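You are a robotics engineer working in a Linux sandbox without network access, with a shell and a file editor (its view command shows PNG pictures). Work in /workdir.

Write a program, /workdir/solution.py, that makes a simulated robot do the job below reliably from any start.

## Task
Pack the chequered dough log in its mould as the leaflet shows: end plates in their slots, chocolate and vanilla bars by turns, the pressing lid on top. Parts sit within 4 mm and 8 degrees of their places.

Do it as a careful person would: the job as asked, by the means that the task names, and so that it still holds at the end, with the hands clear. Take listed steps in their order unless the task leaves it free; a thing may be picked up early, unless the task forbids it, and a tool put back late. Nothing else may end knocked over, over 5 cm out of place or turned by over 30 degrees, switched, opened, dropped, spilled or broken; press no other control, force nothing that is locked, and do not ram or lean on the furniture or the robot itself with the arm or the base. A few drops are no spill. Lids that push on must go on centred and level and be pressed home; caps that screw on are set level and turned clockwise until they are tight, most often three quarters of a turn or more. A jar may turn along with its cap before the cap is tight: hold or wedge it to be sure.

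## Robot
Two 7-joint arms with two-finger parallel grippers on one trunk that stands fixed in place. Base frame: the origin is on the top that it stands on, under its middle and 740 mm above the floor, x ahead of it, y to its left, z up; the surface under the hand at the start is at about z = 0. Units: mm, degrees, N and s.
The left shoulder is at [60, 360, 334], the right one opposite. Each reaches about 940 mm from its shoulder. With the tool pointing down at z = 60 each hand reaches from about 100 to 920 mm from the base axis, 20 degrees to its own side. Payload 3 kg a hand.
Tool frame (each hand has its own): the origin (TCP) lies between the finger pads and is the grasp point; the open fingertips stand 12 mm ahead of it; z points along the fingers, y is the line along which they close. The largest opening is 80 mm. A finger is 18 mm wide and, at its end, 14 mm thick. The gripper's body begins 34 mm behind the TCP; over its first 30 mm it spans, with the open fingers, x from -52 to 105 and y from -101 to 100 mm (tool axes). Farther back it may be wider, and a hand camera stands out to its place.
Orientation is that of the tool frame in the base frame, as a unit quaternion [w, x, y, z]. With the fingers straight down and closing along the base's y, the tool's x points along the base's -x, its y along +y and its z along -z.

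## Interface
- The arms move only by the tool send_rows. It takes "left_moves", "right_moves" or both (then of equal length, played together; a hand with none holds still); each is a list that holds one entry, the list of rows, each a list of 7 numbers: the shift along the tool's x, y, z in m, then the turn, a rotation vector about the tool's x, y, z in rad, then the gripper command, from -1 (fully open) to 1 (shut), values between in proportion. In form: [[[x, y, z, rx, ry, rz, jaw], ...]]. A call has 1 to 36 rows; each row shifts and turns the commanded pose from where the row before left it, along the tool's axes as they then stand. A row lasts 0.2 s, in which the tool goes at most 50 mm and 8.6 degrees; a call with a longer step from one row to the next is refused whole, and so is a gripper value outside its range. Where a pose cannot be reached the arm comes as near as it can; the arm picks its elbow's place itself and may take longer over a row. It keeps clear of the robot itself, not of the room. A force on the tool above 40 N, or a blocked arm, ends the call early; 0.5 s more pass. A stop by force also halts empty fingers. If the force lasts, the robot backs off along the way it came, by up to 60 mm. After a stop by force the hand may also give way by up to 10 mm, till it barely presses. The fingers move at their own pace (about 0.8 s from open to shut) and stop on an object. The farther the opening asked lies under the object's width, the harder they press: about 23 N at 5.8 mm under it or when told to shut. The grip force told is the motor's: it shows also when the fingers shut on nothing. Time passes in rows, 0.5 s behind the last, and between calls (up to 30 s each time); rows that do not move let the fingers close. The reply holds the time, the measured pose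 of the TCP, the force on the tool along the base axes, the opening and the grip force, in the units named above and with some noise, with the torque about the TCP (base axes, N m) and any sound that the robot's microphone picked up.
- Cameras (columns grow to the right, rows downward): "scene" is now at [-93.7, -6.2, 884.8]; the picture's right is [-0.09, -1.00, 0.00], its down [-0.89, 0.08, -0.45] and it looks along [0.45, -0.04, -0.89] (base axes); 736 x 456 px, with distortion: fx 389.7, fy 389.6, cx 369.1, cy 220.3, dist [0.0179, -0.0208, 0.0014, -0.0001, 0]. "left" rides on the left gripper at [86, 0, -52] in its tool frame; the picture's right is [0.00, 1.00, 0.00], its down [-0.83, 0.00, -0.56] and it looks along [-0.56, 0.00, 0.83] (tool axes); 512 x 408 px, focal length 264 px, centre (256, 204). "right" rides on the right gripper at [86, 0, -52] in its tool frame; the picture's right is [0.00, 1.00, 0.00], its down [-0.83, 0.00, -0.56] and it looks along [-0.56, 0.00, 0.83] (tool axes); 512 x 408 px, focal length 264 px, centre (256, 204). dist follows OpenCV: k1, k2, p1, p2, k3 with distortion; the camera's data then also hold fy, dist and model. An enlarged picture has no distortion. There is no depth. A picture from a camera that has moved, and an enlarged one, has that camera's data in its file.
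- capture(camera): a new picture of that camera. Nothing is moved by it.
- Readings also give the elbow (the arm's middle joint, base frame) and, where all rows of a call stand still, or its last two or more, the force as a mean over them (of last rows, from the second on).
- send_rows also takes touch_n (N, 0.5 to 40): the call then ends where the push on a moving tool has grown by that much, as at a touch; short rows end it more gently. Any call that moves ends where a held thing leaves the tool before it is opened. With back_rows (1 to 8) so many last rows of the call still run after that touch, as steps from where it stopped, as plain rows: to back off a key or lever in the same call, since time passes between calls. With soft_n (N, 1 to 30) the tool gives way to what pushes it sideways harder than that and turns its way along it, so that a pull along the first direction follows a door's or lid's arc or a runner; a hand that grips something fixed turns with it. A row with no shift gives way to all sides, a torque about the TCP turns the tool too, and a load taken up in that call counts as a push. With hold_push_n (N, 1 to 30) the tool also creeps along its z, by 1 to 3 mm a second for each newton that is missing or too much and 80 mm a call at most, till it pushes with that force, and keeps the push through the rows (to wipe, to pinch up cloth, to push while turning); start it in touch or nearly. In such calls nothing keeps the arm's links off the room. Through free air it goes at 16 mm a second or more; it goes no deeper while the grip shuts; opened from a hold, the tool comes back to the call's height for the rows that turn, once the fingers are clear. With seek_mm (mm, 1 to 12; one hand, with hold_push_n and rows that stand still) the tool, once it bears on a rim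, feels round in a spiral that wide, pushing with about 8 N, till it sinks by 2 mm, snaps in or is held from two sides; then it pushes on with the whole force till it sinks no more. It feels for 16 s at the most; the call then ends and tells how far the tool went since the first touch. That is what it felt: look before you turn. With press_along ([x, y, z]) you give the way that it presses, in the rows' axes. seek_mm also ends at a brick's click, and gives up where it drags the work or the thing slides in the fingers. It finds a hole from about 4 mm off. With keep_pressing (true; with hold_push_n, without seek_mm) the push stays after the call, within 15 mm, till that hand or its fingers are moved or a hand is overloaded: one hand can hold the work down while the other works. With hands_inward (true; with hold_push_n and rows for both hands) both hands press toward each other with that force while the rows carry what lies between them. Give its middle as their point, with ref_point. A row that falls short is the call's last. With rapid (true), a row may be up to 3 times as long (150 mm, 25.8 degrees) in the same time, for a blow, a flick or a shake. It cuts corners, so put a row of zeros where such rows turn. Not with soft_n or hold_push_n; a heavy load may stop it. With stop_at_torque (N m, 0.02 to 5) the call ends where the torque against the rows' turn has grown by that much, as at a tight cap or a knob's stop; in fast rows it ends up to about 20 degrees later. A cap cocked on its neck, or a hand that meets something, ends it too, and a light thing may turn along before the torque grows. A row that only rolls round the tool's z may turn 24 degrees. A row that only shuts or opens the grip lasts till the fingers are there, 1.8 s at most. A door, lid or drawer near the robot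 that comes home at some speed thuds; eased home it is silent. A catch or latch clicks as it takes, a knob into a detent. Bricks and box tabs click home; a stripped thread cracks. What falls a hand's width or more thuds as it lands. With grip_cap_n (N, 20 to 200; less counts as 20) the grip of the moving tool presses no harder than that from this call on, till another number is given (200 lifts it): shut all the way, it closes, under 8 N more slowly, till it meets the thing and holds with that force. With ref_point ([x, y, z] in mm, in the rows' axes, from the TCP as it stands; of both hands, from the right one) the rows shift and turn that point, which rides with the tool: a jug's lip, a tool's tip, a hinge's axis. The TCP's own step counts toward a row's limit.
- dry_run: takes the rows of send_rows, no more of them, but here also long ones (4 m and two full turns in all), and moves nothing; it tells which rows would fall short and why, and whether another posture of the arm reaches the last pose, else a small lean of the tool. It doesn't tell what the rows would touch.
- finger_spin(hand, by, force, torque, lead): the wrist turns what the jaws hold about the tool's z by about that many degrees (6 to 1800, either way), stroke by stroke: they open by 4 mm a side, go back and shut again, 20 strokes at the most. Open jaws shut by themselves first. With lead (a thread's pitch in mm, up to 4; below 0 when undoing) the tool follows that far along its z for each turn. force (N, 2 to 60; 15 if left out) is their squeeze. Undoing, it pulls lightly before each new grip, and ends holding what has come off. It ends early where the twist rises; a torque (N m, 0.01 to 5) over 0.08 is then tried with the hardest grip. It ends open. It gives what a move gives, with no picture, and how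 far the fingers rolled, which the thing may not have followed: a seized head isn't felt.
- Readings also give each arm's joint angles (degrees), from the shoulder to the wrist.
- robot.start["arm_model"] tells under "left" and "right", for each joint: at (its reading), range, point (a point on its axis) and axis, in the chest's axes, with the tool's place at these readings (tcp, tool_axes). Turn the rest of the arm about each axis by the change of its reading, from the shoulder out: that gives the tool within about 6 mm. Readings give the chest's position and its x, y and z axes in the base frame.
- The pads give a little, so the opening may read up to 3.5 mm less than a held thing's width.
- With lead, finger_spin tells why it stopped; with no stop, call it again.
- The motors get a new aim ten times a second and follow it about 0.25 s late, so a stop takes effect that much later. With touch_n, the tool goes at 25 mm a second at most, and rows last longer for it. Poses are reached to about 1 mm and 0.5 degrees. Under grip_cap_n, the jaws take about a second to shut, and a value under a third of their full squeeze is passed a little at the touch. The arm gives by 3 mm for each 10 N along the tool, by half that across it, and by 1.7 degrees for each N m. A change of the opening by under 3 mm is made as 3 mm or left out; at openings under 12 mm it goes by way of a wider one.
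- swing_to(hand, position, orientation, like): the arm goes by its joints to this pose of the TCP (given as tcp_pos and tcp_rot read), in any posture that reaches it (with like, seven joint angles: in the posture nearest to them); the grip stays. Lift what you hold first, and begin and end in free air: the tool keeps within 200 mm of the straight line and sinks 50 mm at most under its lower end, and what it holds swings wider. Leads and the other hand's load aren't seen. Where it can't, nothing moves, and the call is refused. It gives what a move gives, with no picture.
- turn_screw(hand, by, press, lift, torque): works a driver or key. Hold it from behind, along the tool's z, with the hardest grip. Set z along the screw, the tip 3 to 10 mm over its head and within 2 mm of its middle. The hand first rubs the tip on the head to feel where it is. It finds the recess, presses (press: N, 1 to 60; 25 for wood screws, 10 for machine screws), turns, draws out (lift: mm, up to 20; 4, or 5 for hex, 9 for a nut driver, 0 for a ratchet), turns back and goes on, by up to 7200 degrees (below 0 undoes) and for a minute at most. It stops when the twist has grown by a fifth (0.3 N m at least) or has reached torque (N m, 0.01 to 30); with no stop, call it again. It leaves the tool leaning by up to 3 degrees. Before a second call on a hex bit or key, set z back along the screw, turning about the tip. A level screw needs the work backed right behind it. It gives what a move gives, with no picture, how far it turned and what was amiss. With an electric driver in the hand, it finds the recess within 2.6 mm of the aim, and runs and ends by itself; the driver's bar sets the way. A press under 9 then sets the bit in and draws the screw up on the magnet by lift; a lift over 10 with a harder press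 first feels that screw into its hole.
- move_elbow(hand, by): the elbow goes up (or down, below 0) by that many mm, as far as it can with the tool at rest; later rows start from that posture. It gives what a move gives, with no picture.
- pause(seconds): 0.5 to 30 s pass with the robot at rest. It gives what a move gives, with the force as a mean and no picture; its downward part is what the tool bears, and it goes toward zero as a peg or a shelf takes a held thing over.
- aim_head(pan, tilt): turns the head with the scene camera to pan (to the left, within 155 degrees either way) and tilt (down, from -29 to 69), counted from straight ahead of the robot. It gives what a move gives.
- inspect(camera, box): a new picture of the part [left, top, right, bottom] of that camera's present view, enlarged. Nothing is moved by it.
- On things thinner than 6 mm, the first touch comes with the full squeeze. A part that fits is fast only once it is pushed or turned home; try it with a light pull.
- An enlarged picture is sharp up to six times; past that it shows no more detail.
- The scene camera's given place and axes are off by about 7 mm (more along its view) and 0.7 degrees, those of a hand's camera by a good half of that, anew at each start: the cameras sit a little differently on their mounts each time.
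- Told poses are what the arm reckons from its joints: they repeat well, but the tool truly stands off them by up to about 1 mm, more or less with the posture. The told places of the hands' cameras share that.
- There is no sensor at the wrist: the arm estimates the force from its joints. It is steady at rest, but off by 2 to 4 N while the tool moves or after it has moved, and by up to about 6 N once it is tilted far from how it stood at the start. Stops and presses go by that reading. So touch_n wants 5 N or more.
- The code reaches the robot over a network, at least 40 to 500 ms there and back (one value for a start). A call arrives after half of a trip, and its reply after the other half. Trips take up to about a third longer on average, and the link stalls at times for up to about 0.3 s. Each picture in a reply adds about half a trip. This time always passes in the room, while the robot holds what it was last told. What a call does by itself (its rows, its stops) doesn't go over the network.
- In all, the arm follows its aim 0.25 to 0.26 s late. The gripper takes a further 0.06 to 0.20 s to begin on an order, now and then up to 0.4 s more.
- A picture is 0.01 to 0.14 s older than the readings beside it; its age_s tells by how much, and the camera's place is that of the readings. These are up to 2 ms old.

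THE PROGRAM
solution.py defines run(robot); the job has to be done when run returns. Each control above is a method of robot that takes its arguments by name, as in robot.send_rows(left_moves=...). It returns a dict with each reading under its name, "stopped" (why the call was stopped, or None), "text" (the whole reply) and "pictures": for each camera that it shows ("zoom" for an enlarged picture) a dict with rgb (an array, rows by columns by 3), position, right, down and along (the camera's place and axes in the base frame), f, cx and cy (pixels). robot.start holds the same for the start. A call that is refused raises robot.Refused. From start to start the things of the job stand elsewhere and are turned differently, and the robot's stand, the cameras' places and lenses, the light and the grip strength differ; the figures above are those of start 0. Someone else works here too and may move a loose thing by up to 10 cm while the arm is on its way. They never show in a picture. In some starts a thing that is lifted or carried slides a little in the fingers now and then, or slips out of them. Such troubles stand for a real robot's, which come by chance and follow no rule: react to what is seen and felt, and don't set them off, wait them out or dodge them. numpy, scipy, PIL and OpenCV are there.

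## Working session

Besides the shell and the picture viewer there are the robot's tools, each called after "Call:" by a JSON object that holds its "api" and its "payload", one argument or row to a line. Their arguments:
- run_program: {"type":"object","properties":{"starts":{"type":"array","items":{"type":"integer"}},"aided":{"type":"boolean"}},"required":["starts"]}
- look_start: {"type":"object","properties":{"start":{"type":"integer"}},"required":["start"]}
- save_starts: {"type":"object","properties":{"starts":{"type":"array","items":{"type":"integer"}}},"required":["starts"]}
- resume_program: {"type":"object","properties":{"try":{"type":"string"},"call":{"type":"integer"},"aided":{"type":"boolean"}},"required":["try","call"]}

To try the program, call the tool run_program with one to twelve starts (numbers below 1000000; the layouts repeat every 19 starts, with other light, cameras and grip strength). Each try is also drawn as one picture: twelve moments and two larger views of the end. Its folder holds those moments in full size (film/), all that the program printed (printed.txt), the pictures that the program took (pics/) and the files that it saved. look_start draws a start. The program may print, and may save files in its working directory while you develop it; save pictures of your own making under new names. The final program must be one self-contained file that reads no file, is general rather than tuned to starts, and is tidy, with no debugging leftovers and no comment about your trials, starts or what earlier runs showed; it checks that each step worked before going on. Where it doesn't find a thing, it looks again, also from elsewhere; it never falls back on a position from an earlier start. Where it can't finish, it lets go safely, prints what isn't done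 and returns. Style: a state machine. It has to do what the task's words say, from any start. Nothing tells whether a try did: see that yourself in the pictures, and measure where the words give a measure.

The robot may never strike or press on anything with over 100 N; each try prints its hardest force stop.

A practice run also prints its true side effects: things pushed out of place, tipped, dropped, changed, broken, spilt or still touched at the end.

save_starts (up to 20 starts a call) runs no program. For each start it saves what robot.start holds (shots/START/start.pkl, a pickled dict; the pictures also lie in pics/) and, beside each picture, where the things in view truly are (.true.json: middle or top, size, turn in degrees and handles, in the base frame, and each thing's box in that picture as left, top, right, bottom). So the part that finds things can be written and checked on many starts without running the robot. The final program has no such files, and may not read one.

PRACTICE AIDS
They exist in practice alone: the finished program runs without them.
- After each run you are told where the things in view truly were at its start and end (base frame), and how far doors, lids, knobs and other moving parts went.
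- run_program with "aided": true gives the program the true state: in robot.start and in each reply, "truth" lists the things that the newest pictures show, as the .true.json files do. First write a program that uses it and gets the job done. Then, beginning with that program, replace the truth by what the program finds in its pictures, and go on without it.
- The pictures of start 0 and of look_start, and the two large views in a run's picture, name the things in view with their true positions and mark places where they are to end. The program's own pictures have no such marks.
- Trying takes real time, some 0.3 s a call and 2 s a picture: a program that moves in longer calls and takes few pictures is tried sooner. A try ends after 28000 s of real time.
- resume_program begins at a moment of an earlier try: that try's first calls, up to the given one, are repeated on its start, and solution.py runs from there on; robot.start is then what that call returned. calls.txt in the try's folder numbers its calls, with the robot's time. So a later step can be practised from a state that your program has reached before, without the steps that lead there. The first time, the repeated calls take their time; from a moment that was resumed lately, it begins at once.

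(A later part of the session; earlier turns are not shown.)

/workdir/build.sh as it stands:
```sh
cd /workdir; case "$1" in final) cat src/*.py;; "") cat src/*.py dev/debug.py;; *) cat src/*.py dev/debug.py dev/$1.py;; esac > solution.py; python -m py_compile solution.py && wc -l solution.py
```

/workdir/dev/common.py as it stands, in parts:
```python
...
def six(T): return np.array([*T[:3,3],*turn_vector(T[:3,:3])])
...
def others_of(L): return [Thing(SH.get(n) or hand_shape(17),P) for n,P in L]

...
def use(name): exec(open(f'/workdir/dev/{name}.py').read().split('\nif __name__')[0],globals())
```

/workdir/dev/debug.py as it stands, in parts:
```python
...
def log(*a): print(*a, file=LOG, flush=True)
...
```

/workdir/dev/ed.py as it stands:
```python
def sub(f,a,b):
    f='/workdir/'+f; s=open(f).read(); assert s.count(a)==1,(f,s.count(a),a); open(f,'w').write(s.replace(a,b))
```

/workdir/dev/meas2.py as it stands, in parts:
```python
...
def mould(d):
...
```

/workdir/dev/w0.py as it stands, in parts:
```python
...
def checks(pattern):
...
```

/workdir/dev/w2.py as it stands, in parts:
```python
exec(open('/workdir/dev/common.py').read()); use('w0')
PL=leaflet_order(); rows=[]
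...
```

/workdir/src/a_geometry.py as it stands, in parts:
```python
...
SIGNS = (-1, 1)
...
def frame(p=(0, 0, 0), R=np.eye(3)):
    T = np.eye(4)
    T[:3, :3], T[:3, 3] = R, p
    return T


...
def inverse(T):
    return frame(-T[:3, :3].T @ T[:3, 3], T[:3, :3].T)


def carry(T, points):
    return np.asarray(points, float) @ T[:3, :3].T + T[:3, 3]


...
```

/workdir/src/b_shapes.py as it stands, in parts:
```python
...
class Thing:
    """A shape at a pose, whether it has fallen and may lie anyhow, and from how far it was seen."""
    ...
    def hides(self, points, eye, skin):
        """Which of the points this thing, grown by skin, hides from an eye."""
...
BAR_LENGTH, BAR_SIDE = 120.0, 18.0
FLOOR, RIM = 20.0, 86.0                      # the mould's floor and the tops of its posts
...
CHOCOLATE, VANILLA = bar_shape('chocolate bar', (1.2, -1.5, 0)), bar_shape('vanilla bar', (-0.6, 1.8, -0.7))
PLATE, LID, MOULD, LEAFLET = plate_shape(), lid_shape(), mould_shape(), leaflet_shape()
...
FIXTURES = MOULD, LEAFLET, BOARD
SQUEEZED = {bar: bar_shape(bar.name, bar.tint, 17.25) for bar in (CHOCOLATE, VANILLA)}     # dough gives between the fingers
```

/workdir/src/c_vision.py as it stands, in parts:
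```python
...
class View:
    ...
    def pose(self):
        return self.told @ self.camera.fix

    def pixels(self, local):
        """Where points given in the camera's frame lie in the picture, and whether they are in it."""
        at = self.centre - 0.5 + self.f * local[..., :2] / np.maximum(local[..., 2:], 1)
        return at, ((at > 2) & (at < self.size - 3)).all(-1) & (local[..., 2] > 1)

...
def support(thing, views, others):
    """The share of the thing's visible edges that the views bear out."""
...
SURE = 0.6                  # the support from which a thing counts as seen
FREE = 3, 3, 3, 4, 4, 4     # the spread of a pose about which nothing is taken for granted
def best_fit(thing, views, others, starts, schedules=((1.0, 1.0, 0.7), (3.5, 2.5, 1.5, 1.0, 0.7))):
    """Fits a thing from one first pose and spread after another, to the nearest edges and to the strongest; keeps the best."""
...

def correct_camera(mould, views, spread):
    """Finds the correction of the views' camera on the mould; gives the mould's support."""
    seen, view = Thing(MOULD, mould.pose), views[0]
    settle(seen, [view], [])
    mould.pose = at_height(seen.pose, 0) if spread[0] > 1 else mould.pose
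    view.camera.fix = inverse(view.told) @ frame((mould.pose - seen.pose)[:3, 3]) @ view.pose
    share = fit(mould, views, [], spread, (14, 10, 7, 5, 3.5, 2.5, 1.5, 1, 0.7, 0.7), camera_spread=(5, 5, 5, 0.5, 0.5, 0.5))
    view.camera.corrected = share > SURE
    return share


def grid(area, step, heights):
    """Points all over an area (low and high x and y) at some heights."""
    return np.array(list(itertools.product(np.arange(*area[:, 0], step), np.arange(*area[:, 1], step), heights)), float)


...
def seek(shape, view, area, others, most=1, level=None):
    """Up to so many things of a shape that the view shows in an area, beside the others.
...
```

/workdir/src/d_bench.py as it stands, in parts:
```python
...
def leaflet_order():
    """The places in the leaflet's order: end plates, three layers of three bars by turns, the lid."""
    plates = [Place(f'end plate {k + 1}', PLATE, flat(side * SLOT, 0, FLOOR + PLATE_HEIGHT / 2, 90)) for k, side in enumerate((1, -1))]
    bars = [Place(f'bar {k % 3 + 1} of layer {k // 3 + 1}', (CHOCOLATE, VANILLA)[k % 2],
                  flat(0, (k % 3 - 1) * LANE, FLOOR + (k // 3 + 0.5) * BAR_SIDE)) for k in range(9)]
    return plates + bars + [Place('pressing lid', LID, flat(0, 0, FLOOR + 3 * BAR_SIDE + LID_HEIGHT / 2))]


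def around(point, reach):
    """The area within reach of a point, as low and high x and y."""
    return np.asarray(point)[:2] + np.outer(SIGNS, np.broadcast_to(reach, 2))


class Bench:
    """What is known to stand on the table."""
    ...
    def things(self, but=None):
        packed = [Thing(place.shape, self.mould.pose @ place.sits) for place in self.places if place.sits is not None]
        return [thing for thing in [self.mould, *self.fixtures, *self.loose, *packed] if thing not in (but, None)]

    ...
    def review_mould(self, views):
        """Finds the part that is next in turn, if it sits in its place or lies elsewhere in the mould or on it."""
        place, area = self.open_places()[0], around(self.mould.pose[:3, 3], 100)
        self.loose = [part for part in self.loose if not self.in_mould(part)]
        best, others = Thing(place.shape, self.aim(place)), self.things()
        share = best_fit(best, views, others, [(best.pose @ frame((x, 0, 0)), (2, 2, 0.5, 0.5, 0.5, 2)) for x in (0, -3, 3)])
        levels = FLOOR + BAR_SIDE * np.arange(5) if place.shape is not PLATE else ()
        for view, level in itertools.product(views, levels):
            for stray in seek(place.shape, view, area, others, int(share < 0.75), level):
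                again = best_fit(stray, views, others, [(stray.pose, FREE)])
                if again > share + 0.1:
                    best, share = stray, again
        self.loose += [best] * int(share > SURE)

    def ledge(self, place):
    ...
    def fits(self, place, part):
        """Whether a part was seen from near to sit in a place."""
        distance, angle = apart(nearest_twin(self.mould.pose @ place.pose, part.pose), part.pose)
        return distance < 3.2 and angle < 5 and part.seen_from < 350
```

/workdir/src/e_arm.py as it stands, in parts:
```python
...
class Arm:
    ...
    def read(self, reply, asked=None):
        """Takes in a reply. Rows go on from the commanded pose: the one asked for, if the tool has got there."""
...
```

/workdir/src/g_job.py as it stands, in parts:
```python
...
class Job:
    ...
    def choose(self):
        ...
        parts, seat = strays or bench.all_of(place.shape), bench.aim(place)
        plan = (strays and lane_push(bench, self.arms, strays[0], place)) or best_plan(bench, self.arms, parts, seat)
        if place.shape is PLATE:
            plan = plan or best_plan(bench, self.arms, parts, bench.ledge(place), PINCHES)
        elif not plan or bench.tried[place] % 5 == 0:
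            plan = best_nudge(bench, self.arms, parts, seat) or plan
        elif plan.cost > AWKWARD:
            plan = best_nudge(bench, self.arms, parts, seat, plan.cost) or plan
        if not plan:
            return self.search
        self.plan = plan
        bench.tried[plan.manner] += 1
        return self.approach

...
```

```bash
cd /workdir; python - <<'E'
exec(open('dev/ed.py').read())
sub('src/c_vision.py',"""def correct_camera(mould, views, spread):""","""def hue(views, points, others):
    \"\"\"The log ratios of red to green and green to blue at those of the points that nothing hides; 0 if all are hidden.\"\"\"
    colours = []
    for view in views:
        at, seen = view.pixels(carry(inverse(view.pose), points))
        for other in others:
            seen &= ~other.hides(points, view.pose[:3, 3], 0.0)
        colours += [view.rgb[row, column] for column, row in at[seen].round().astype(int)]
    return np.median(-np.diff(np.log(colours)), 0) if colours else np.zeros(2)


def correct_camera(mould, views, spread):""")
sub('src/b_shapes.py',"""SQUEEZED = {""","""HUES = {CHOCOLATE: (0.15, -0.07), VANILLA: (-0.05, 0.1)}     # as they differ from the hue of the mould's posts
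SQUEEZED = {""")
sub('src/d_bench.py',"""        share = best_fit(best, views, others, [(best.pose @ frame((x, 0, 0)), (2, 2, 0.5, 0.5, 0.5, 2)) for x in (0, -3, 3)])
        levels = FLOOR + BAR_SIDE * np.arange(5) if place.shape is not PLATE else ()
        for view, level in itertools.product(views, levels):
            for stray in seek(place.shape, view, area, others, int(share < 0.75), level):
                again = best_fit(stray, views, others, [(stray.pose, FREE)])
                if again > share + 0.1:
                    best, share = stray, again
        self.loose += [best] * int(share > SURE)
""","""        share = best_fit(best, views, others, [(best.pose @ frame((x, 0, 0)), (0.7, 2, 0.5, 0.5, 0.5, 2)) for x in (0, -1.5, 1.5)])
        if place.shape in HUES:     # deep in the mould, the hue tells more than the edges
            share = max(share, 0.7) * self.has_hue(best, views)
        levels = FLOOR + BAR_SIDE * np.arange(5) if place.shape is not PLATE else ()
        for view, level in itertools.product(views, levels):
            for stray in seek(place.shape, view, area, others, int(share < 0.75), level):
                again = best_fit(stray, views, others, [(stray.pose, FREE)])
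                if again > share + 0.1 and (place.shape not in HUES or self.has_hue(stray, views)):
                    best, share = stray, again
        self.loose += [best] * int(share > 0.65)

    def has_hue(self, bar, views):
        \"\"\"Whether views of the mould show a bar's own hue where its top would be.\"\"\"
        top = carry(bar.pose, grid(around((0, 0), (50, 4.5)), 4, [BAR_SIDE / 2 + 0.3]))
        posts = carry(self.mould.pose, [(a * x, b * 37, RIM) for a in SIGNS for b in SIGNS for x in range(30, 55, 4)])
        return np.linalg.norm(hue(views, top, self.things()) - hue(views, posts, []) - HUES[bar.shape]) < 0.125
""")
sub('src/g_job.py',"""        if not plan:
            return self.search
""","""        if not plan:
            return self.revisit if strays and self.plan else self.search
""")
E
cat > dev/w4.py <<'E'
exec(open('/workdir/dev/common.py').read()); use('w0')
PL=leaflet_order()
for run,n,name,V,f in checks(sys.argv[1]):
    k=[p.name for p in PL].index(name); others=others_of(f[6]); b=Bench(); b.mould=[o for o in others if o.shape is MOULD][0]
    packed=others[-k:] if k else []
    for p,o in zip(b.places,packed): p.sits=inverse(b.mould.pose)@o.pose
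    b.fixtures=[o for o in others[1:len(others)-k]]
    b.review_mould(V); got=b.loose and b.fits(b.places[k],b.loose[0])
    if not got: print(run,n,name,'NOT ACCEPTED',[six(inverse(b.mould.pose)@t.pose) for t in b.loose],flush=True)
    if got and k<11 and k in (1,2,3,5,9,10):
        b.places[k].sits=inverse(b.mould.pose)@b.loose.pop().pose; b.review_mould(V)
        if b.loose: print(run,n,'after',name,'FALSE',six(inverse(b.mould.pose)@b.loose[0].pose),flush=True)
print('done')
E
export OMP_NUM_THREADS=1 OPENBLAS_NUM_THREADS=1; timeout 560 python dev/w4.py '032_start[56]*' & timeout 560 python dev/w4.py '024*3'; timeout 300 python dev/w4.py '032_start7*'; wait
```

```text
024_start3 74 end plate 1 NOT ACCEPTED []
024_start3 104 end plate 2 NOT ACCEPTED []
done
done
done
```

```bash
cd /workdir; grep -n "v74 \|v104 " runs/024_start3/log.txt | cut -c1-170; grep -n "^[a-z]" runs/024_start3/log.txt | sed -n '5,22p' | cut -c1-70; grep -n "has_hue" src/*.py | wc -l
```

```text
102:   v74 fit mould 0.88 at [ 369.6 -148.9   -0.5] moved [ 0.1  0.2 -0.5  0.  -0.   0. ] err [-0.4  1.1 -0.5] -0.4 tilt 0.0/0 
103:   v74 best_fit end plate 0.97 at [ 369.5 -213.7   60.4] moved [ 0.2 -0.2 -0.7  0.5  0.   0.1] err [-0.5  0.3 -0.6] -0.3 tilt 0.5/0 
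145:   v104 fit mould 0.95 at [ 370.4 -151.3   -0.7] moved [-0.5 -0.2 -0.7  0.   0.   0. ] err [ 0.4 -1.3 -0.7] -0.5 tilt 0.0/0 
146:   v104 best_fit end plate 0.97 at [370.4 -86.8  60.3] moved [0.4 0.5 0.1 0.3 0.1 0. ] err [ 1.4 -1.8 -0.7] -0.5 tilt 0.3/0 
75:close_in #53 t=115 cpu=57 end plate 1
79:grasp #56 t=118 cpu=58 end plate 1
86:bring #62 t=126 cpu=58 end plate 1
91:lower #65 t=132 cpu=60 end plate 1
99:check #72 t=142 cpu=60 end plate 1
104:choose #76 t=145 cpu=60 end plate 1
105:choose #76 t=145 cpu=60 end plate 1
107:approach #76 t=145 cpu=61 end plate 2
118:close_in #83 t=155 cpu=63 end plate 2
122:grasp #86 t=159 cpu=63 end plate 2
129:bring #92 t=166 cpu=63 end plate 2
134:lower #95 t=172 cpu=64 end plate 2
142:check #102 t=183 cpu=64 end plate 2
147:choose #106 t=186 cpu=65 end plate 2
148:choose #106 t=186 cpu=65 end plate 2
150:approach #106 t=186 cpu=65 bar 1 of layer 1
161:close_in #115 t=199 cpu=66 bar 1 of layer 1
165:grasp #118 t=202 cpu=66 bar 1 of layer 1
3
```

```bash
cd /workdir; cat > dev/w5.py <<'E'
exec(open('/workdir/dev/common.py').read()); use('w0')
PL=leaflet_order()
for run,n,name,V,f in itertools.islice(checks('024*3'),2):
    k=[p.name for p in PL].index(name); others=others_of(f[6]); M=[o for o in others if o.shape is MOULD][0]
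    print(run,n,[x[0] for x in f[6]],six(M.pose),six(f[3]),six(f[4]),six(M.pose@PL[k].pose))
    print(support(Thing(PLATE,f[4]),V,others))
E
python dev/w5.py
```

```text
024_start3 74 ['mould', 'leaflet', 'board', 'board', 'stand', 'end plate', 'vanilla bar', 'vanilla bar', 'chocolate bar', 'chocolate bar', 'chocolate bar', 'chocolate bar', 'chocolate bar', 'pressing lid', 'vanilla bar', 'vanilla bar'] [ 369.57 -148.94   -0.46    0.     -0.     89.63] [ 369.33 -213.5    61.12    0.      0.     -0.4 ] [ 369.5  -213.67   60.41    0.53    0.01   -0.28] [369.99 -84.45  60.54   0.    -0.   179.63]
0.9705882352941176
024_start3 104 ['mould', 'leaflet', 'board', 'board', 'stand', 'stand', 'vanilla bar', 'vanilla bar', 'chocolate bar', 'chocolate bar', 'chocolate bar', 'chocolate bar', 'chocolate bar', 'pressing lid', 'vanilla bar', 'vanilla bar', 'end plate'] [ 370.36 -151.31   -0.67    0.      0.     89.55] [370.71 -86.31  60.24  -0.     0.   179.54] [370.35 -86.78  60.3   -0.18   0.46 179.55] [ 369.85 -215.81   60.33    0.      0.    179.55]
0.9655172413793104
```

```bash
cd /workdir; sh build.sh
```

```text
1835 solution.py
```

Call:
{"api": "run_program", "payload": {
  "starts": [64,68,70,75,61,62],
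  "aided": true
}}

```text
start 64: the program ran to its end; ended at 759 s after 514 calls; force stops 0; side effects: none; picture: runs/033_start64/film.png
truly, at the start (base frame, mm): chocolate dough bar middle [267.0, 396.0, 19.0], turned -93.0 degrees; vanilla dough bar middle [297.0, -79.0, 19.0], turned 2.0 degrees; chocolate dough bar middle [317.0, 393.0, 19.0], turned -93.0 degrees; vanilla dough bar middle [299.0, -132.0, 19.0], turned 2.0 degrees; chocolate dough bar middle [367.0, 391.0, 19.0], turned -93.0 degrees; vanilla dough bar middle [274.0, -190.0, 19.0], turned -175.0 degrees; chocolate dough bar middle [433.0, 405.0, 19.0], turned -118.0 degrees; vanilla dough bar middle [280.0, -268.0, 19.0], turned -128.0 degrees; chocolate dough bar middle [512.0, 263.0, 9.0], turned -104.0 degrees; end plate middle [412.0, -210.0, 51.0], turned -88.0 degrees; end plate middle [472.0, -208.0, 51.0], turned -88.0 degrees; pressing lid middle [436.0, -99.0, 28.0], turned 2.0 degrees; leaflet middle [654.0, 65.0, 133.0], turned -93.0 degrees; dough bar board middle [367.0, 391.0, 5.0], turned -93.0 degrees; mould parts board middle [370.0, -156.0, 12.0], turned -88.0 degrees; log mould middle [370.0, 100.0, 43.0], turned -90.0 degrees
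truly, at the end (base frame, mm): vanilla dough bar middle [370.0, 99.0, 65.0], turned -90.0 degrees; chocolate dough bar middle [351.0, 101.0, 29.0], turned -90.0 degrees; chocolate dough bar middle [389.0, 98.0, 29.0], turned 90.0 degrees; vanilla dough bar middle [351.0, 100.0, 47.0], turned -90.0 degrees; chocolate dough bar middle [351.0, 98.0, 65.0], turned 90.0 degrees; end plate middle [370.0, 35.0, 61.0], turned 0.0 degrees; end plate middle [369.0, 165.0, 61.0], turned 0.0 degrees; pressing lid middle [369.0, 100.0, 92.0], turned 90.0 degrees
the log is packed

start 68: the program ran to its end; ended at 1094 s after 731 calls; force stops 0; side effects: none; picture: runs/033_start68/film.png
truly, at the start (base frame, mm): chocolate dough bar middle [225.0, 264.0, 9.0], turned 80.0 degrees; vanilla dough bar middle [276.0, -196.0, 19.0], turned 19.0 degrees; chocolate dough bar middle [319.0, 201.0, 19.0], turned -94.0 degrees; vanilla dough bar middle [297.0, -270.0, 19.0], turned -11.0 degrees; chocolate dough bar middle [369.0, 197.0, 19.0], turned -94.0 degrees; vanilla dough bar middle [286.0, -323.0, 19.0], turned -11.0 degrees; chocolate dough bar middle [410.0, 150.0, 19.0], turned -98.0 degrees; vanilla dough bar middle [225.0, -388.0, 19.0], turned -146.0 degrees; chocolate dough bar middle [480.0, 263.0, 19.0], turned -79.0 degrees; end plate middle [389.0, -371.0, 51.0], turned -101.0 degrees; end plate middle [448.0, -383.0, 51.0], turned -101.0 degrees; pressing lid middle [446.0, -222.0, 28.0], turned -14.0 degrees; leaflet middle [644.0, -77.0, 133.0], turned -91.0 degrees; mould parts board middle [360.0, -310.0, 12.0], turned -101.0 degrees; dough bar board middle [369.0, 197.0, 5.0], turned -94.0 degrees; log mould middle [370.0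, -50.0, 43.0], turned -90.0 degrees
truly, at the end (base frame, mm): chocolate dough bar middle [352.0, -49.0, 65.0], turned 90.0 degrees; chocolate dough bar middle [389.0, -51.0, 65.0], turned -90.0 degrees; vanilla dough bar middle [370.0, -50.0, 65.0], turned 90.0 degrees; chocolate dough bar middle [351.0, -51.0, 29.0], turned 90.0 degrees; vanilla dough bar middle [352.0, -51.0, 47.0], turned -90.0 degrees; end plate middle [371.0, -114.0, 61.0], turned 0.0 degrees; end plate middle [371.0, 14.0, 61.0], turned -180.0 degrees; pressing lid middle [369.0, -50.0, 92.0], turned -90.0 degrees
setback in close_in: the vanilla bar is no longer where it was
setback in approach: the right hand has no room at the chocolate bar
the log is packed

start 70: the program ran to its end; ended at 733 s after 544 calls; force stops 0; side effects: none; picture: runs/033_start70/film.png
truly, at the start (base frame, mm): chocolate dough bar middle [235.0, 311.0, 19.0], turned 131.0 degrees; vanilla dough bar middle [301.0, -101.0, 19.0], turned 135.0 degrees; chocolate dough bar middle [314.0, 354.0, 19.0], turned -86.0 degrees; vanilla dough bar middle [306.0, -187.0, 19.0], turned -4.0 degrees; chocolate dough bar middle [364.0, 358.0, 19.0], turned -86.0 degrees; vanilla dough bar middle [301.0, -241.0, 19.0], turned -4.0 degrees; chocolate dough bar middle [414.0, 362.0, 19.0], turned -86.0 degrees; vanilla dough bar middle [254.0, -327.0, 17.0], turned -25.0 degrees; chocolate dough bar middle [438.0, 267.0, 19.0], turned -3.0 degrees; end plate middle [409.0, -277.0, 51.0], turned -94.0 degrees; end plate middle [469.0, -282.0, 51.0], turned -94.0 degrees; pressing lid middle [447.0, -141.0, 28.0], turned -147.0 degrees; dough bar board middle [364.0, 358.0, 5.0], turned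 -86.0 degrees; leaflet middle [625.0, 79.0, 133.0], turned -90.0 degrees; mould parts board middle [373.0, -220.0, 12.0], turned -94.0 degrees; log mould middle [370.0, 50.0, 43.0], turned -90.0 degrees
truly, at the end (base frame, mm): chocolate dough bar middle [351.0, 50.0, 65.0], turned 90.0 degrees; vanilla dough bar middle [351.0, 51.0, 47.0], turned 90.0 degrees; chocolate dough bar middle [389.0, 50.0, 65.0], turned -90.0 degrees; vanilla dough bar middle [388.0, 49.0, 47.0], turned 90.0 degrees; chocolate dough bar middle [352.0, 50.0, 29.0], turned -90.0 degrees; vanilla dough bar middle [371.0, 49.0, 65.0], turned -90.0 degrees; chocolate dough bar middle [388.0, 50.0, 29.0], turned 90.0 degrees; end plate middle [370.0, -14.0, 61.0], turned 0.0 degrees; end plate middle [371.0, 114.0, 61.0], turned -180.0 degrees; pressing lid middle [370.0, 50.0, 92.0], turned -90.0 degrees
setback in lower: stopped in row 1 (right hand): the force on the tool changed by as much as was asked; the commanded pose now lies on the row's line, as far along as the tool got
setback in approach: the left arm finds no way
the log is packed

start 75: the program ran to its end; ended at 730 s after 512 calls; force stops 0; side effects: none; picture: runs/033_start75/film.png
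truly, at the start (base frame, mm): chocolate dough bar middle [205.0, 239.0, 9.0], turned -87.0 degrees; vanilla dough bar middle [238.0, -237.0, 19.0], turned -110.0 degrees; chocolate dough bar middle [312.0, 189.0, 19.0], turned -86.0 degrees; vanilla dough bar middle [283.0, -315.0, 19.0], turned 13.0 degrees; chocolate dough bar middle [362.0, 192.0, 19.0], turned -86.0 degrees; vanilla dough bar middle [296.0, -367.0, 19.0], turned 13.0 degrees; chocolate dough bar middle [412.0, 195.0, 19.0], turned -86.0 degrees; vanilla dough bar middle [308.0, -419.0, 19.0], turned 13.0 degrees; chocolate dough bar middle [456.0, 231.0, 19.0], turned 101.0 degrees; end plate middle [409.0, -369.0, 51.0], turned -77.0 degrees; end plate middle [468.0, -356.0, 51.0], turned -77.0 degrees; pressing lid middle [433.0, -279.0, 28.0], turned 12.0 degrees; leaflet middle [638.0, 7.0, 133.0], turned -86.0 degrees; mould parts board middle [358.0, -325.0, 12.0], turned -77.0 degrees; dough bar board middle [362.0, 192.0, 5.0], turned -86.0 degrees; barrel cap middle [360.0, -610.0, 13.0], turned -90.0 degrees
truly, at the end (base frame, mm): chocolate dough bar middle [351.0, -49.0, 65.0], turned -90.0 degrees; chocolate dough bar middle [389.0, -51.0, 65.0], turned -90.0 degrees; vanilla dough bar middle [351.0, -51.0, 47.0], turned 90.0 degrees; chocolate dough bar middle [352.0, -51.0, 29.0], turned 90.0 degrees; end plate middle [371.0, -114.0, 61.0], turned 0.0 degrees; end plate middle [370.0, 14.0, 61.0], turned 0.0 degrees; pressing lid middle [369.0, -50.0, 92.0], turned 90.0 degrees
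the log is packed

start 61: the program ran to its end; ended at 629 s after 434 calls; force stops 0; side effects: none; picture: runs/033_start61/film.png
truly, at the start (base frame, mm): chocolate dough bar middle [223.0, 182.0, 18.0], turned 91.0 degrees; vanilla dough bar middle [253.0, -107.0, 19.0], turned 172.0 degrees; chocolate dough bar middle [285.0, 294.0, 19.0], turned -121.0 degrees; vanilla dough bar middle [281.0, -176.0, 19.0], turned 6.0 degrees; chocolate dough bar middle [350.0, 306.0, 19.0], turned -89.0 degrees; vanilla dough bar middle [286.0, -229.0, 19.0], turned 6.0 degrees; chocolate dough bar middle [392.0, 227.0, 19.0], turned 94.0 degrees; vanilla dough bar middle [228.0, -329.0, 17.0], turned -138.0 degrees; chocolate dough bar middle [485.0, 327.0, 18.0], turned -131.0 degrees; end plate middle [398.0, -246.0, 51.0], turned -84.0 degrees; end plate middle [458.0, -241.0, 51.0], turned -84.0 degrees; pressing lid middle [416.0, -134.0, 28.0], turned 6.0 degrees; mould parts board middle [353.0, -196.0, 12.0], turned -84.0 degrees; leaflet middle [646.0, 25.0, 133.0], turned -92.0 degrees; dough bar board middle [350.0, 306.0, 5.0], turned -89.0 degrees; barrel cap middle [360.0, -510.0, 13.0], turned -90.0 degrees
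truly, at the end (base frame, mm): chocolate dough bar middle [389.0, 49.0, 65.0], turned -90.0 degrees; chocolate dough bar middle [351.0, 51.0, 65.0], turned -90.0 degrees; vanilla dough bar middle [351.0, 49.0, 47.0], turned -90.0 degrees; chocolate dough bar middle [352.0, 49.0, 29.0], turned 90.0 degrees; vanilla dough bar middle [370.0, 48.0, 65.0], turned -90.0 degrees; chocolate dough bar middle [389.0, 49.0, 29.0], turned 90.0 degrees; end plate middle [369.0, 114.0, 61.0], turned 0.0 degrees; end plate middle [370.0, -15.0, 61.0], turned 0.0 degrees; pressing lid middle [370.0, 50.0, 92.0], turned 90.0 degrees
the log is packed

start 62: the program ran to its end; ended at 685 s after 458 calls; force stops 0; side effects: none; picture: runs/033_start62/film.png
truly, at the start (base frame, mm): chocolate dough bar middle [265.0, 209.0, 19.0], turned 3.0 degrees; vanilla dough bar middle [221.0, -124.0, 19.0], turned -30.0 degrees; chocolate dough bar middle [308.0, 305.0, 19.0], turned -84.0 degrees; vanilla dough bar middle [293.0, -186.0, 19.0], turned 9.0 degrees; chocolate dough bar middle [358.0, 310.0, 19.0], turned -84.0 degrees; vanilla dough bar middle [301.0, -239.0, 19.0], turned 9.0 degrees; chocolate dough bar middle [408.0, 315.0, 19.0], turned -84.0 degrees; vanilla dough bar middle [309.0, -291.0, 19.0], turned 9.0 degrees; chocolate dough bar middle [488.0, 270.0, 19.0], turned -90.0 degrees; end plate middle [414.0, -250.0, 51.0], turned -81.0 degrees; end plate middle [474.0, -241.0, 51.0], turned -81.0 degrees; pressing lid middle [425.0, -137.0, 28.0], turned 9.0 degrees; leaflet middle [652.0, 97.0, 133.0], turned -92.0 degrees; dough bar board middle [358.0, 310.0, 5.0], turned -84.0 degrees; mould parts board middle [366.0, -202.0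, 12.0], turned -81.0 degrees; log mould middle [370.0, 50.0, 43.0], turned -90.0 degrees
truly, at the end (base frame, mm): chocolate dough bar middle [351.0, 51.0, 29.0], turned -90.0 degrees; chocolate dough bar middle [352.0, 50.0, 65.0], turned -90.0 degrees; vanilla dough bar middle [353.0, 49.0, 47.0], turned -90.0 degrees; chocolate dough bar middle [389.0, 49.0, 65.0], turned -90.0 degrees; vanilla dough bar middle [370.0, 49.0, 65.0], turned -90.0 degrees; chocolate dough bar middle [388.0, 50.0, 29.0], turned 90.0 degrees; end plate middle [371.0, -14.0, 61.0], turned 0.0 degrees; end plate middle [369.0, 115.0, 61.0], turned 0.0 degrees; pressing lid middle [369.0, 51.0, 92.0], turned 90.0 degrees
setback in lower: stopped in row 2 (right hand): the force on the tool changed by as much as was asked; the commanded pose now lies on the row's line, as far along as the tool got
the log is packed
```

```bash
cd /workdir; for s in 70 62; do n=$(grep -n "STOPPED" runs/033_start$s/log.txt | head -1 | cut -d: -f1); sed -n "$((n-11)),$((n+13))p" runs/033_start$s/log.txt | cut -c1-165; echo; done
```

```text
   #79 r to [ 409.2 -274.5   84.2] off [ 0.4 -0.  -0.4] [-0.  0.  0.] F [0.1, 0.0, 0.9] w 4.4 34.7
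   #80 r to [ 409.7 -274.3  104.7] off [-0.5  0.   0.8] [-0. -0. -0.] F [0.8, -1.1, -1.5] w 4.4 34.8
   #81 r to [ 409.7 -274.3  196.8] off [-0.6  0.1  0.6] [-0.1  0.1  0. ] F [0.6, -0.1, -1.8] w 4.4 35.1
   v82 settle_held end plate 0.93 at [ 408.4 -274.4  163.8] moved [-0.1 -0.5  0.  -0.1  0.3 -0.1] err [-0.6  2.6 -1.2] 0.2 tilt 0.5/0  
bring #82 t=114 cpu=28 end plate 2
   #83 r to [369.6 -14.  196.8] off [-0.1 -0.1 -1. ] [-0.1 -0.1  0.1] F [-0.3, -1.2, 0.8] w 4.4 35.0
   #84 r to [369.6 -14.  166.8] off [-0.4 -0.  -0.5] [-0.1  0.  -0. ] F [1.4, -1.6, 2.1] w 4.4 34.8
   v85 settle_held end plate 0.99 at [369.4 -14.4 132.6] moved [-0.  -0.   0.  -0.1  0.6 -0.2] err [-2.6 -0.4 -1.4] -0.3 tilt 0.6/0  
   v85 fit mould 0.94 at [369.7  50.1   0.3] moved [-0.2  0.2  0.3  0.  -0.   0.1] err [-0.3  0.1  0.3] -0.0 tilt 0.0/0  
lower #85 t=120 cpu=28 end plate 2
   #86 r to [369.8 -14.2 166.7] off [-0.7 -0.1 -0.4] [ 0.  -0.1  0.2] F [2.0, -1.5, 1.8] w 4.4 35.1
   STOPPED send_rows stopped in row 1 (right hand): the force on the tool changed by as much as was asked; the commanded pose now lies on the row's line, as far alon
   #87 r to [369.8 -14.2 109. ] off [-0.4  0.2 48.2] [-0.1 -0.1  0.2] F [-0.4, -1.7, 0.1] w 4.4 35.1
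  !! Setback("stopped in row 1 (right hand): the force on the tool changed by as much as was asked; the commanded pose now lies on the row's line, as far along as th
recover #87 t=122 cpu=28 end plate 2
   #88 r to [369.7 -13.8 200. ] off [-0.2 -0.6 -0. ] [0. 0. 0.] F [0.8, 0.0, -0.6] w 4.4 34.9
put_back #88 t=124 cpu=28 end plate 2
   #89 r to [ 409.7 -274.3  197.2] off [-0.2 -0.8 -0.4] [-0.   0.  -0.2] F [0.0, 0.6, 0.4] w 4.4 35.1
   #90 r to [ 409.7 -274.3  109.7] off [ 0.4 -0.2 -1. ] [ 0.  -0.   0.2] F [0.8, -0.4, 3.5] w 4.4 34.4
   #91 r to [ 409.7 -274.3   85.7] off [ 0.3 -0.4 -0.4] [ 0.  -0.   0.2] F [0.6, -0.7, 1.1] w 4.4 35.4
   #92 r to [ 409.8 -274.4   85.6] off [ 0.2 -0.3 -0.3] [-0.  0. -0.] F [0.6, -0.7, 1.3] w 15.6 0.0
   #93 r to [ 409.9 -274.5  110.5] off [-0.4  0.1 -0.5] [-0.  0. -0.] F [-0.3, -0.4, -0.3] w 15.6 0.0
   #94 r to [ 409.8 -274.4  152. ] off [-0.  -0.4  0.2] [-0.  0. -0.] F [0.4, -0.9, -0.6] w 15.6 0.0
choose #94 t=137 cpu=28 end plate 2
revisit #94 t=137 cpu=28 end plate 2

   #80 r to [ 414.9 -250.7   83.8] off [-0.2 -0.1 -0.2] [-0.1  0.   0.2] F [-0.2, -2.1, 2.1] w 4.5 38.2
   #81 r to [ 414.8 -250.8  103.6] off [-0.1 -0.2 -0.4] [-0. -0. -0.] F [0.5, -1.2, -0.9] w 4.5 38.3
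   #82 r to [ 414.8 -250.8  195.8] off [ 0.6 -0.1  0.3] [-0.1  0.1 -0. ] F [0.7, -2.3, -0.9] w 4.5 38.0
   v83 settle_held end plate 0.88 at [ 414.7 -244.4  161.7] moved [ 6.8  0.2 -1.9  0.8 23.8  0.3] err [-0.3  5.6 -1.3] 0.5 tilt 23.8/0  
bring #83 t=137 cpu=31 end plate 2
   #84 r to [389.7 -14.6 191.9] off [ 1.1  0.6 -0.1] [ 0.1 -0.2 -0.2] F [-0.1, -1.7, -1.1] w 4.5 38.0
   #85 r to [389.7 -14.6 161.9] off [ 0.5  0.2 -0.1] [ 0.1 -0.2 -0.2] F [-2.3, 0.1, -0.7] w 4.5 38.4
   v86 settle_held end plate 0.79 at [370.4 -13.4 133.7] moved [-0.1  0.2  0.2  0.6  0.1 -0.1] err [-5.6  0.6  1.7] 0.2 tilt 0.6/24  
   v86 fit mould 0.90 at [371.   50.9  -0.5] moved [ 0.3 -1.  -0.5 -0.  -0.   0. ] err [ 1.   0.9 -0.5] -0.5 tilt 0.0/0  
lower #86 t=143 cpu=32 end plate 2
   #87 r to [390.7 -14.3 162.6] off [-0.2  0.4 -0.2] [ 0.3 -0.4  0.2] F [-2.1, 0.0, 0.1] w 4.5 37.8
   STOPPED send_rows stopped in row 2 (right hand): the force on the tool changed by as much as was asked; the commanded pose now lies on the row's line, as far alon
   #88 r to [390.7 -14.3 110.8] off [-0.2 -0.3 32.2] [ 0.1 -0.1  0.2] F [0.6, -1.2, 1.4] w 4.5 38.3
  !! Setback("stopped in row 2 (right hand): the force on the tool changed by as much as was asked; the commanded pose now lies on the row's line, as far along as th
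recover #88 t=147 cpu=32 end plate 2
   #89 r to [400.6 -15.3 200. ] off [-0.1 -0.   0. ] [ 0.1  0.4 -0.1] F [-1.3, -1.1, -0.1] w 4.5 37.9
put_back #89 t=149 cpu=32 end plate 2
   #90 r to [ 414.8 -250.8  207.1] off [-1.   0.2  0.8] [-0.2 -0.1 -0. ] F [0.4, -1.5, -0.7] w 4.5 38.3
   #91 r to [ 414.8 -250.8  108.6] off [-0.2  0.1  0.3] [-0.1 -0.1 -0.1] F [-0.8, -2.8, -0.7] w 4.5 38.5
   #92 r to [ 414.8 -250.8   84.6] off [-0.   0.   0.6] [-0.2 -0.1 -0.1] F [-0.7, -1.4, 1.4] w 4.5 37.5
   #93 r to [ 414.8 -250.8   84.8] off [-0.1 -0.1  0.3] [-0.2 -0.1 -0.1] F [-0.5, -1.7, 0.3] w 15.5 0.1
   #94 r to [ 414.7 -250.8  109.9] off [-0.8  0.4 -0.5] [-0.1 -0.  -0. ] F [0.3, -1.8, -0.9] w 15.5 0.1
   #95 r to [ 414.5 -250.7  152. ] off [ 0.1  0.1 -0.4] [-0.1 -0.   0.1] F [-0.9, -1.4, 0.5] w 15.5 0.0
choose #95 t=163 cpu=32 end plate 2
revisit #95 t=163 cpu=32 end plate 2
```

```bash
cd /workdir; grep -n "^[a-z]\|plan \|!!" runs/033_start68/log.txt | cut -c1-140 | grep -v "close_in\|^[0-9]*:grasp\|bring\|lower\|check\|approach\|choose" | tail -36
```

```text
486:   plan left [ 284.8 -323.3   19. ] cost 16 [ 0.   0.  13.5  0.   0.   0. ] 28 0
526:   plan right [224.1 264.9   9. ] cost 24 Drag [289.8 174.1   9.   -0.   -0.  110.4] 180 (-15, 30) 35.0
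539:nudge #394 t=514 cpu=97 bar 3 of layer 3
553:   plan right [223.7 264.3   9. ] cost 39 Drag [290.1 173.9   9.   -0.   -0.2 110.8] 180 (-15, 30) 35.0
566:nudge #410 t=545 cpu=114 bar 3 of layer 3
580:search #418 t=554 cpu=115 bar 3 of layer 3
593:   plan right [229.5 262.7   9. ] cost 40 Drag [296.7 172.9   9.   -0.   -0.  111.3] 180 (-15, 15) 35.0
606:nudge #437 t=595 cpu=138 bar 3 of layer 3
620:   plan left [230.8 263.2   9. ] cost 32 Drag [281.1 221.5   9.    0.   -0.1 113. ] 180 (-15, 45) 35.0
633:nudge #459 t=638 cpu=156 bar 3 of layer 3
647:search #467 t=647 cpu=158 bar 3 of layer 3
659:   plan right [229.7 262.1   9. ] cost 35 Drag [279.7 220.    9.    0.   -0.  112.5] 0 (-15, -15) 35.0
672:nudge #484 t=683 cpu=180 bar 3 of layer 3
687:search #492 t=693 cpu=184 bar 3 of layer 3
700:   plan right [232.4 261.1   9. ] cost 45 Drag [305.7 176.2   9.    0.    0.  115.3] 180 (-15, 15) 35.0
713:nudge #510 t=732 cpu=205 bar 3 of layer 3
727:   plan right [234.4 260.6   9. ] cost 36 Drag [309.8 177.6   9.    0.    0.  116.7] 180 (-15, 0) 35.0
740:nudge #526 t=762 cpu=219 bar 3 of layer 3
752:   plan right [210.4 255.8   9. ] cost 26 [  0.   0.  14.   0. -10.   0.] 28 0
763:   plan right [234.1 261.1   9. ] cost 35 Drag [287.  222.8   9.   -0.1   0.1 116.7] 0 (-15, 0) 35.0
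776:nudge #551 t=805 cpu=235 bar 3 of layer 3
790:   plan right [232.1 259.7   9. ] cost 30 Drag [305.4 174.9   9.    0.   -0.1 115.3] 180 (-15, 15) 35.0
803:nudge #571 t=842 cpu=250 bar 3 of layer 3
817:   plan right [233.5 259.9   9. ] cost 25 Drag [286.2 221.3   9.   -0.    0.  116.4] 0 (-15, -15) 35.0
830:nudge #592 t=879 cpu=264 bar 3 of layer 3
844:   plan right [234.7 253.6  19. ] cost 32 [  0.    0.   14.5   0.  -20.    0. ] 28 0
852:  !! Setback('the right hand has no room at the chocolate bar')
853:recover #604 t=895 cpu=266 bar 3 of layer 3
856:   plan left [233.7 259.    9. ] cost 28 Drag [286.7 220.9   9.    0.1  -0.1 117. ] 180 (-15, 45) 35.0
869:nudge #617 t=921 cpu=278 bar 3 of layer 3
881:search #625 t=937 cpu=293 bar 3 of layer 3
910:   plan right [215.1 247.6   9. ] cost 17 Drag [273.9 219.2   9.    0.   -0.  126.9] 0 (-15, -15) 35.0
923:nudge #662 t=1009 cpu=318 bar 3 of layer 3
935:   plan right [279.7 222.6  19. ] cost 12 [ 0.   0.  13.5  0.   0.   0. ] 28 0
975:   plan right [ 448.6 -221.5   27.9] cost 3 [0. 0. 9. 0. 0. 0.] 28 0
1015:finish #729 t=1090 cpu=325 pressing lid
```

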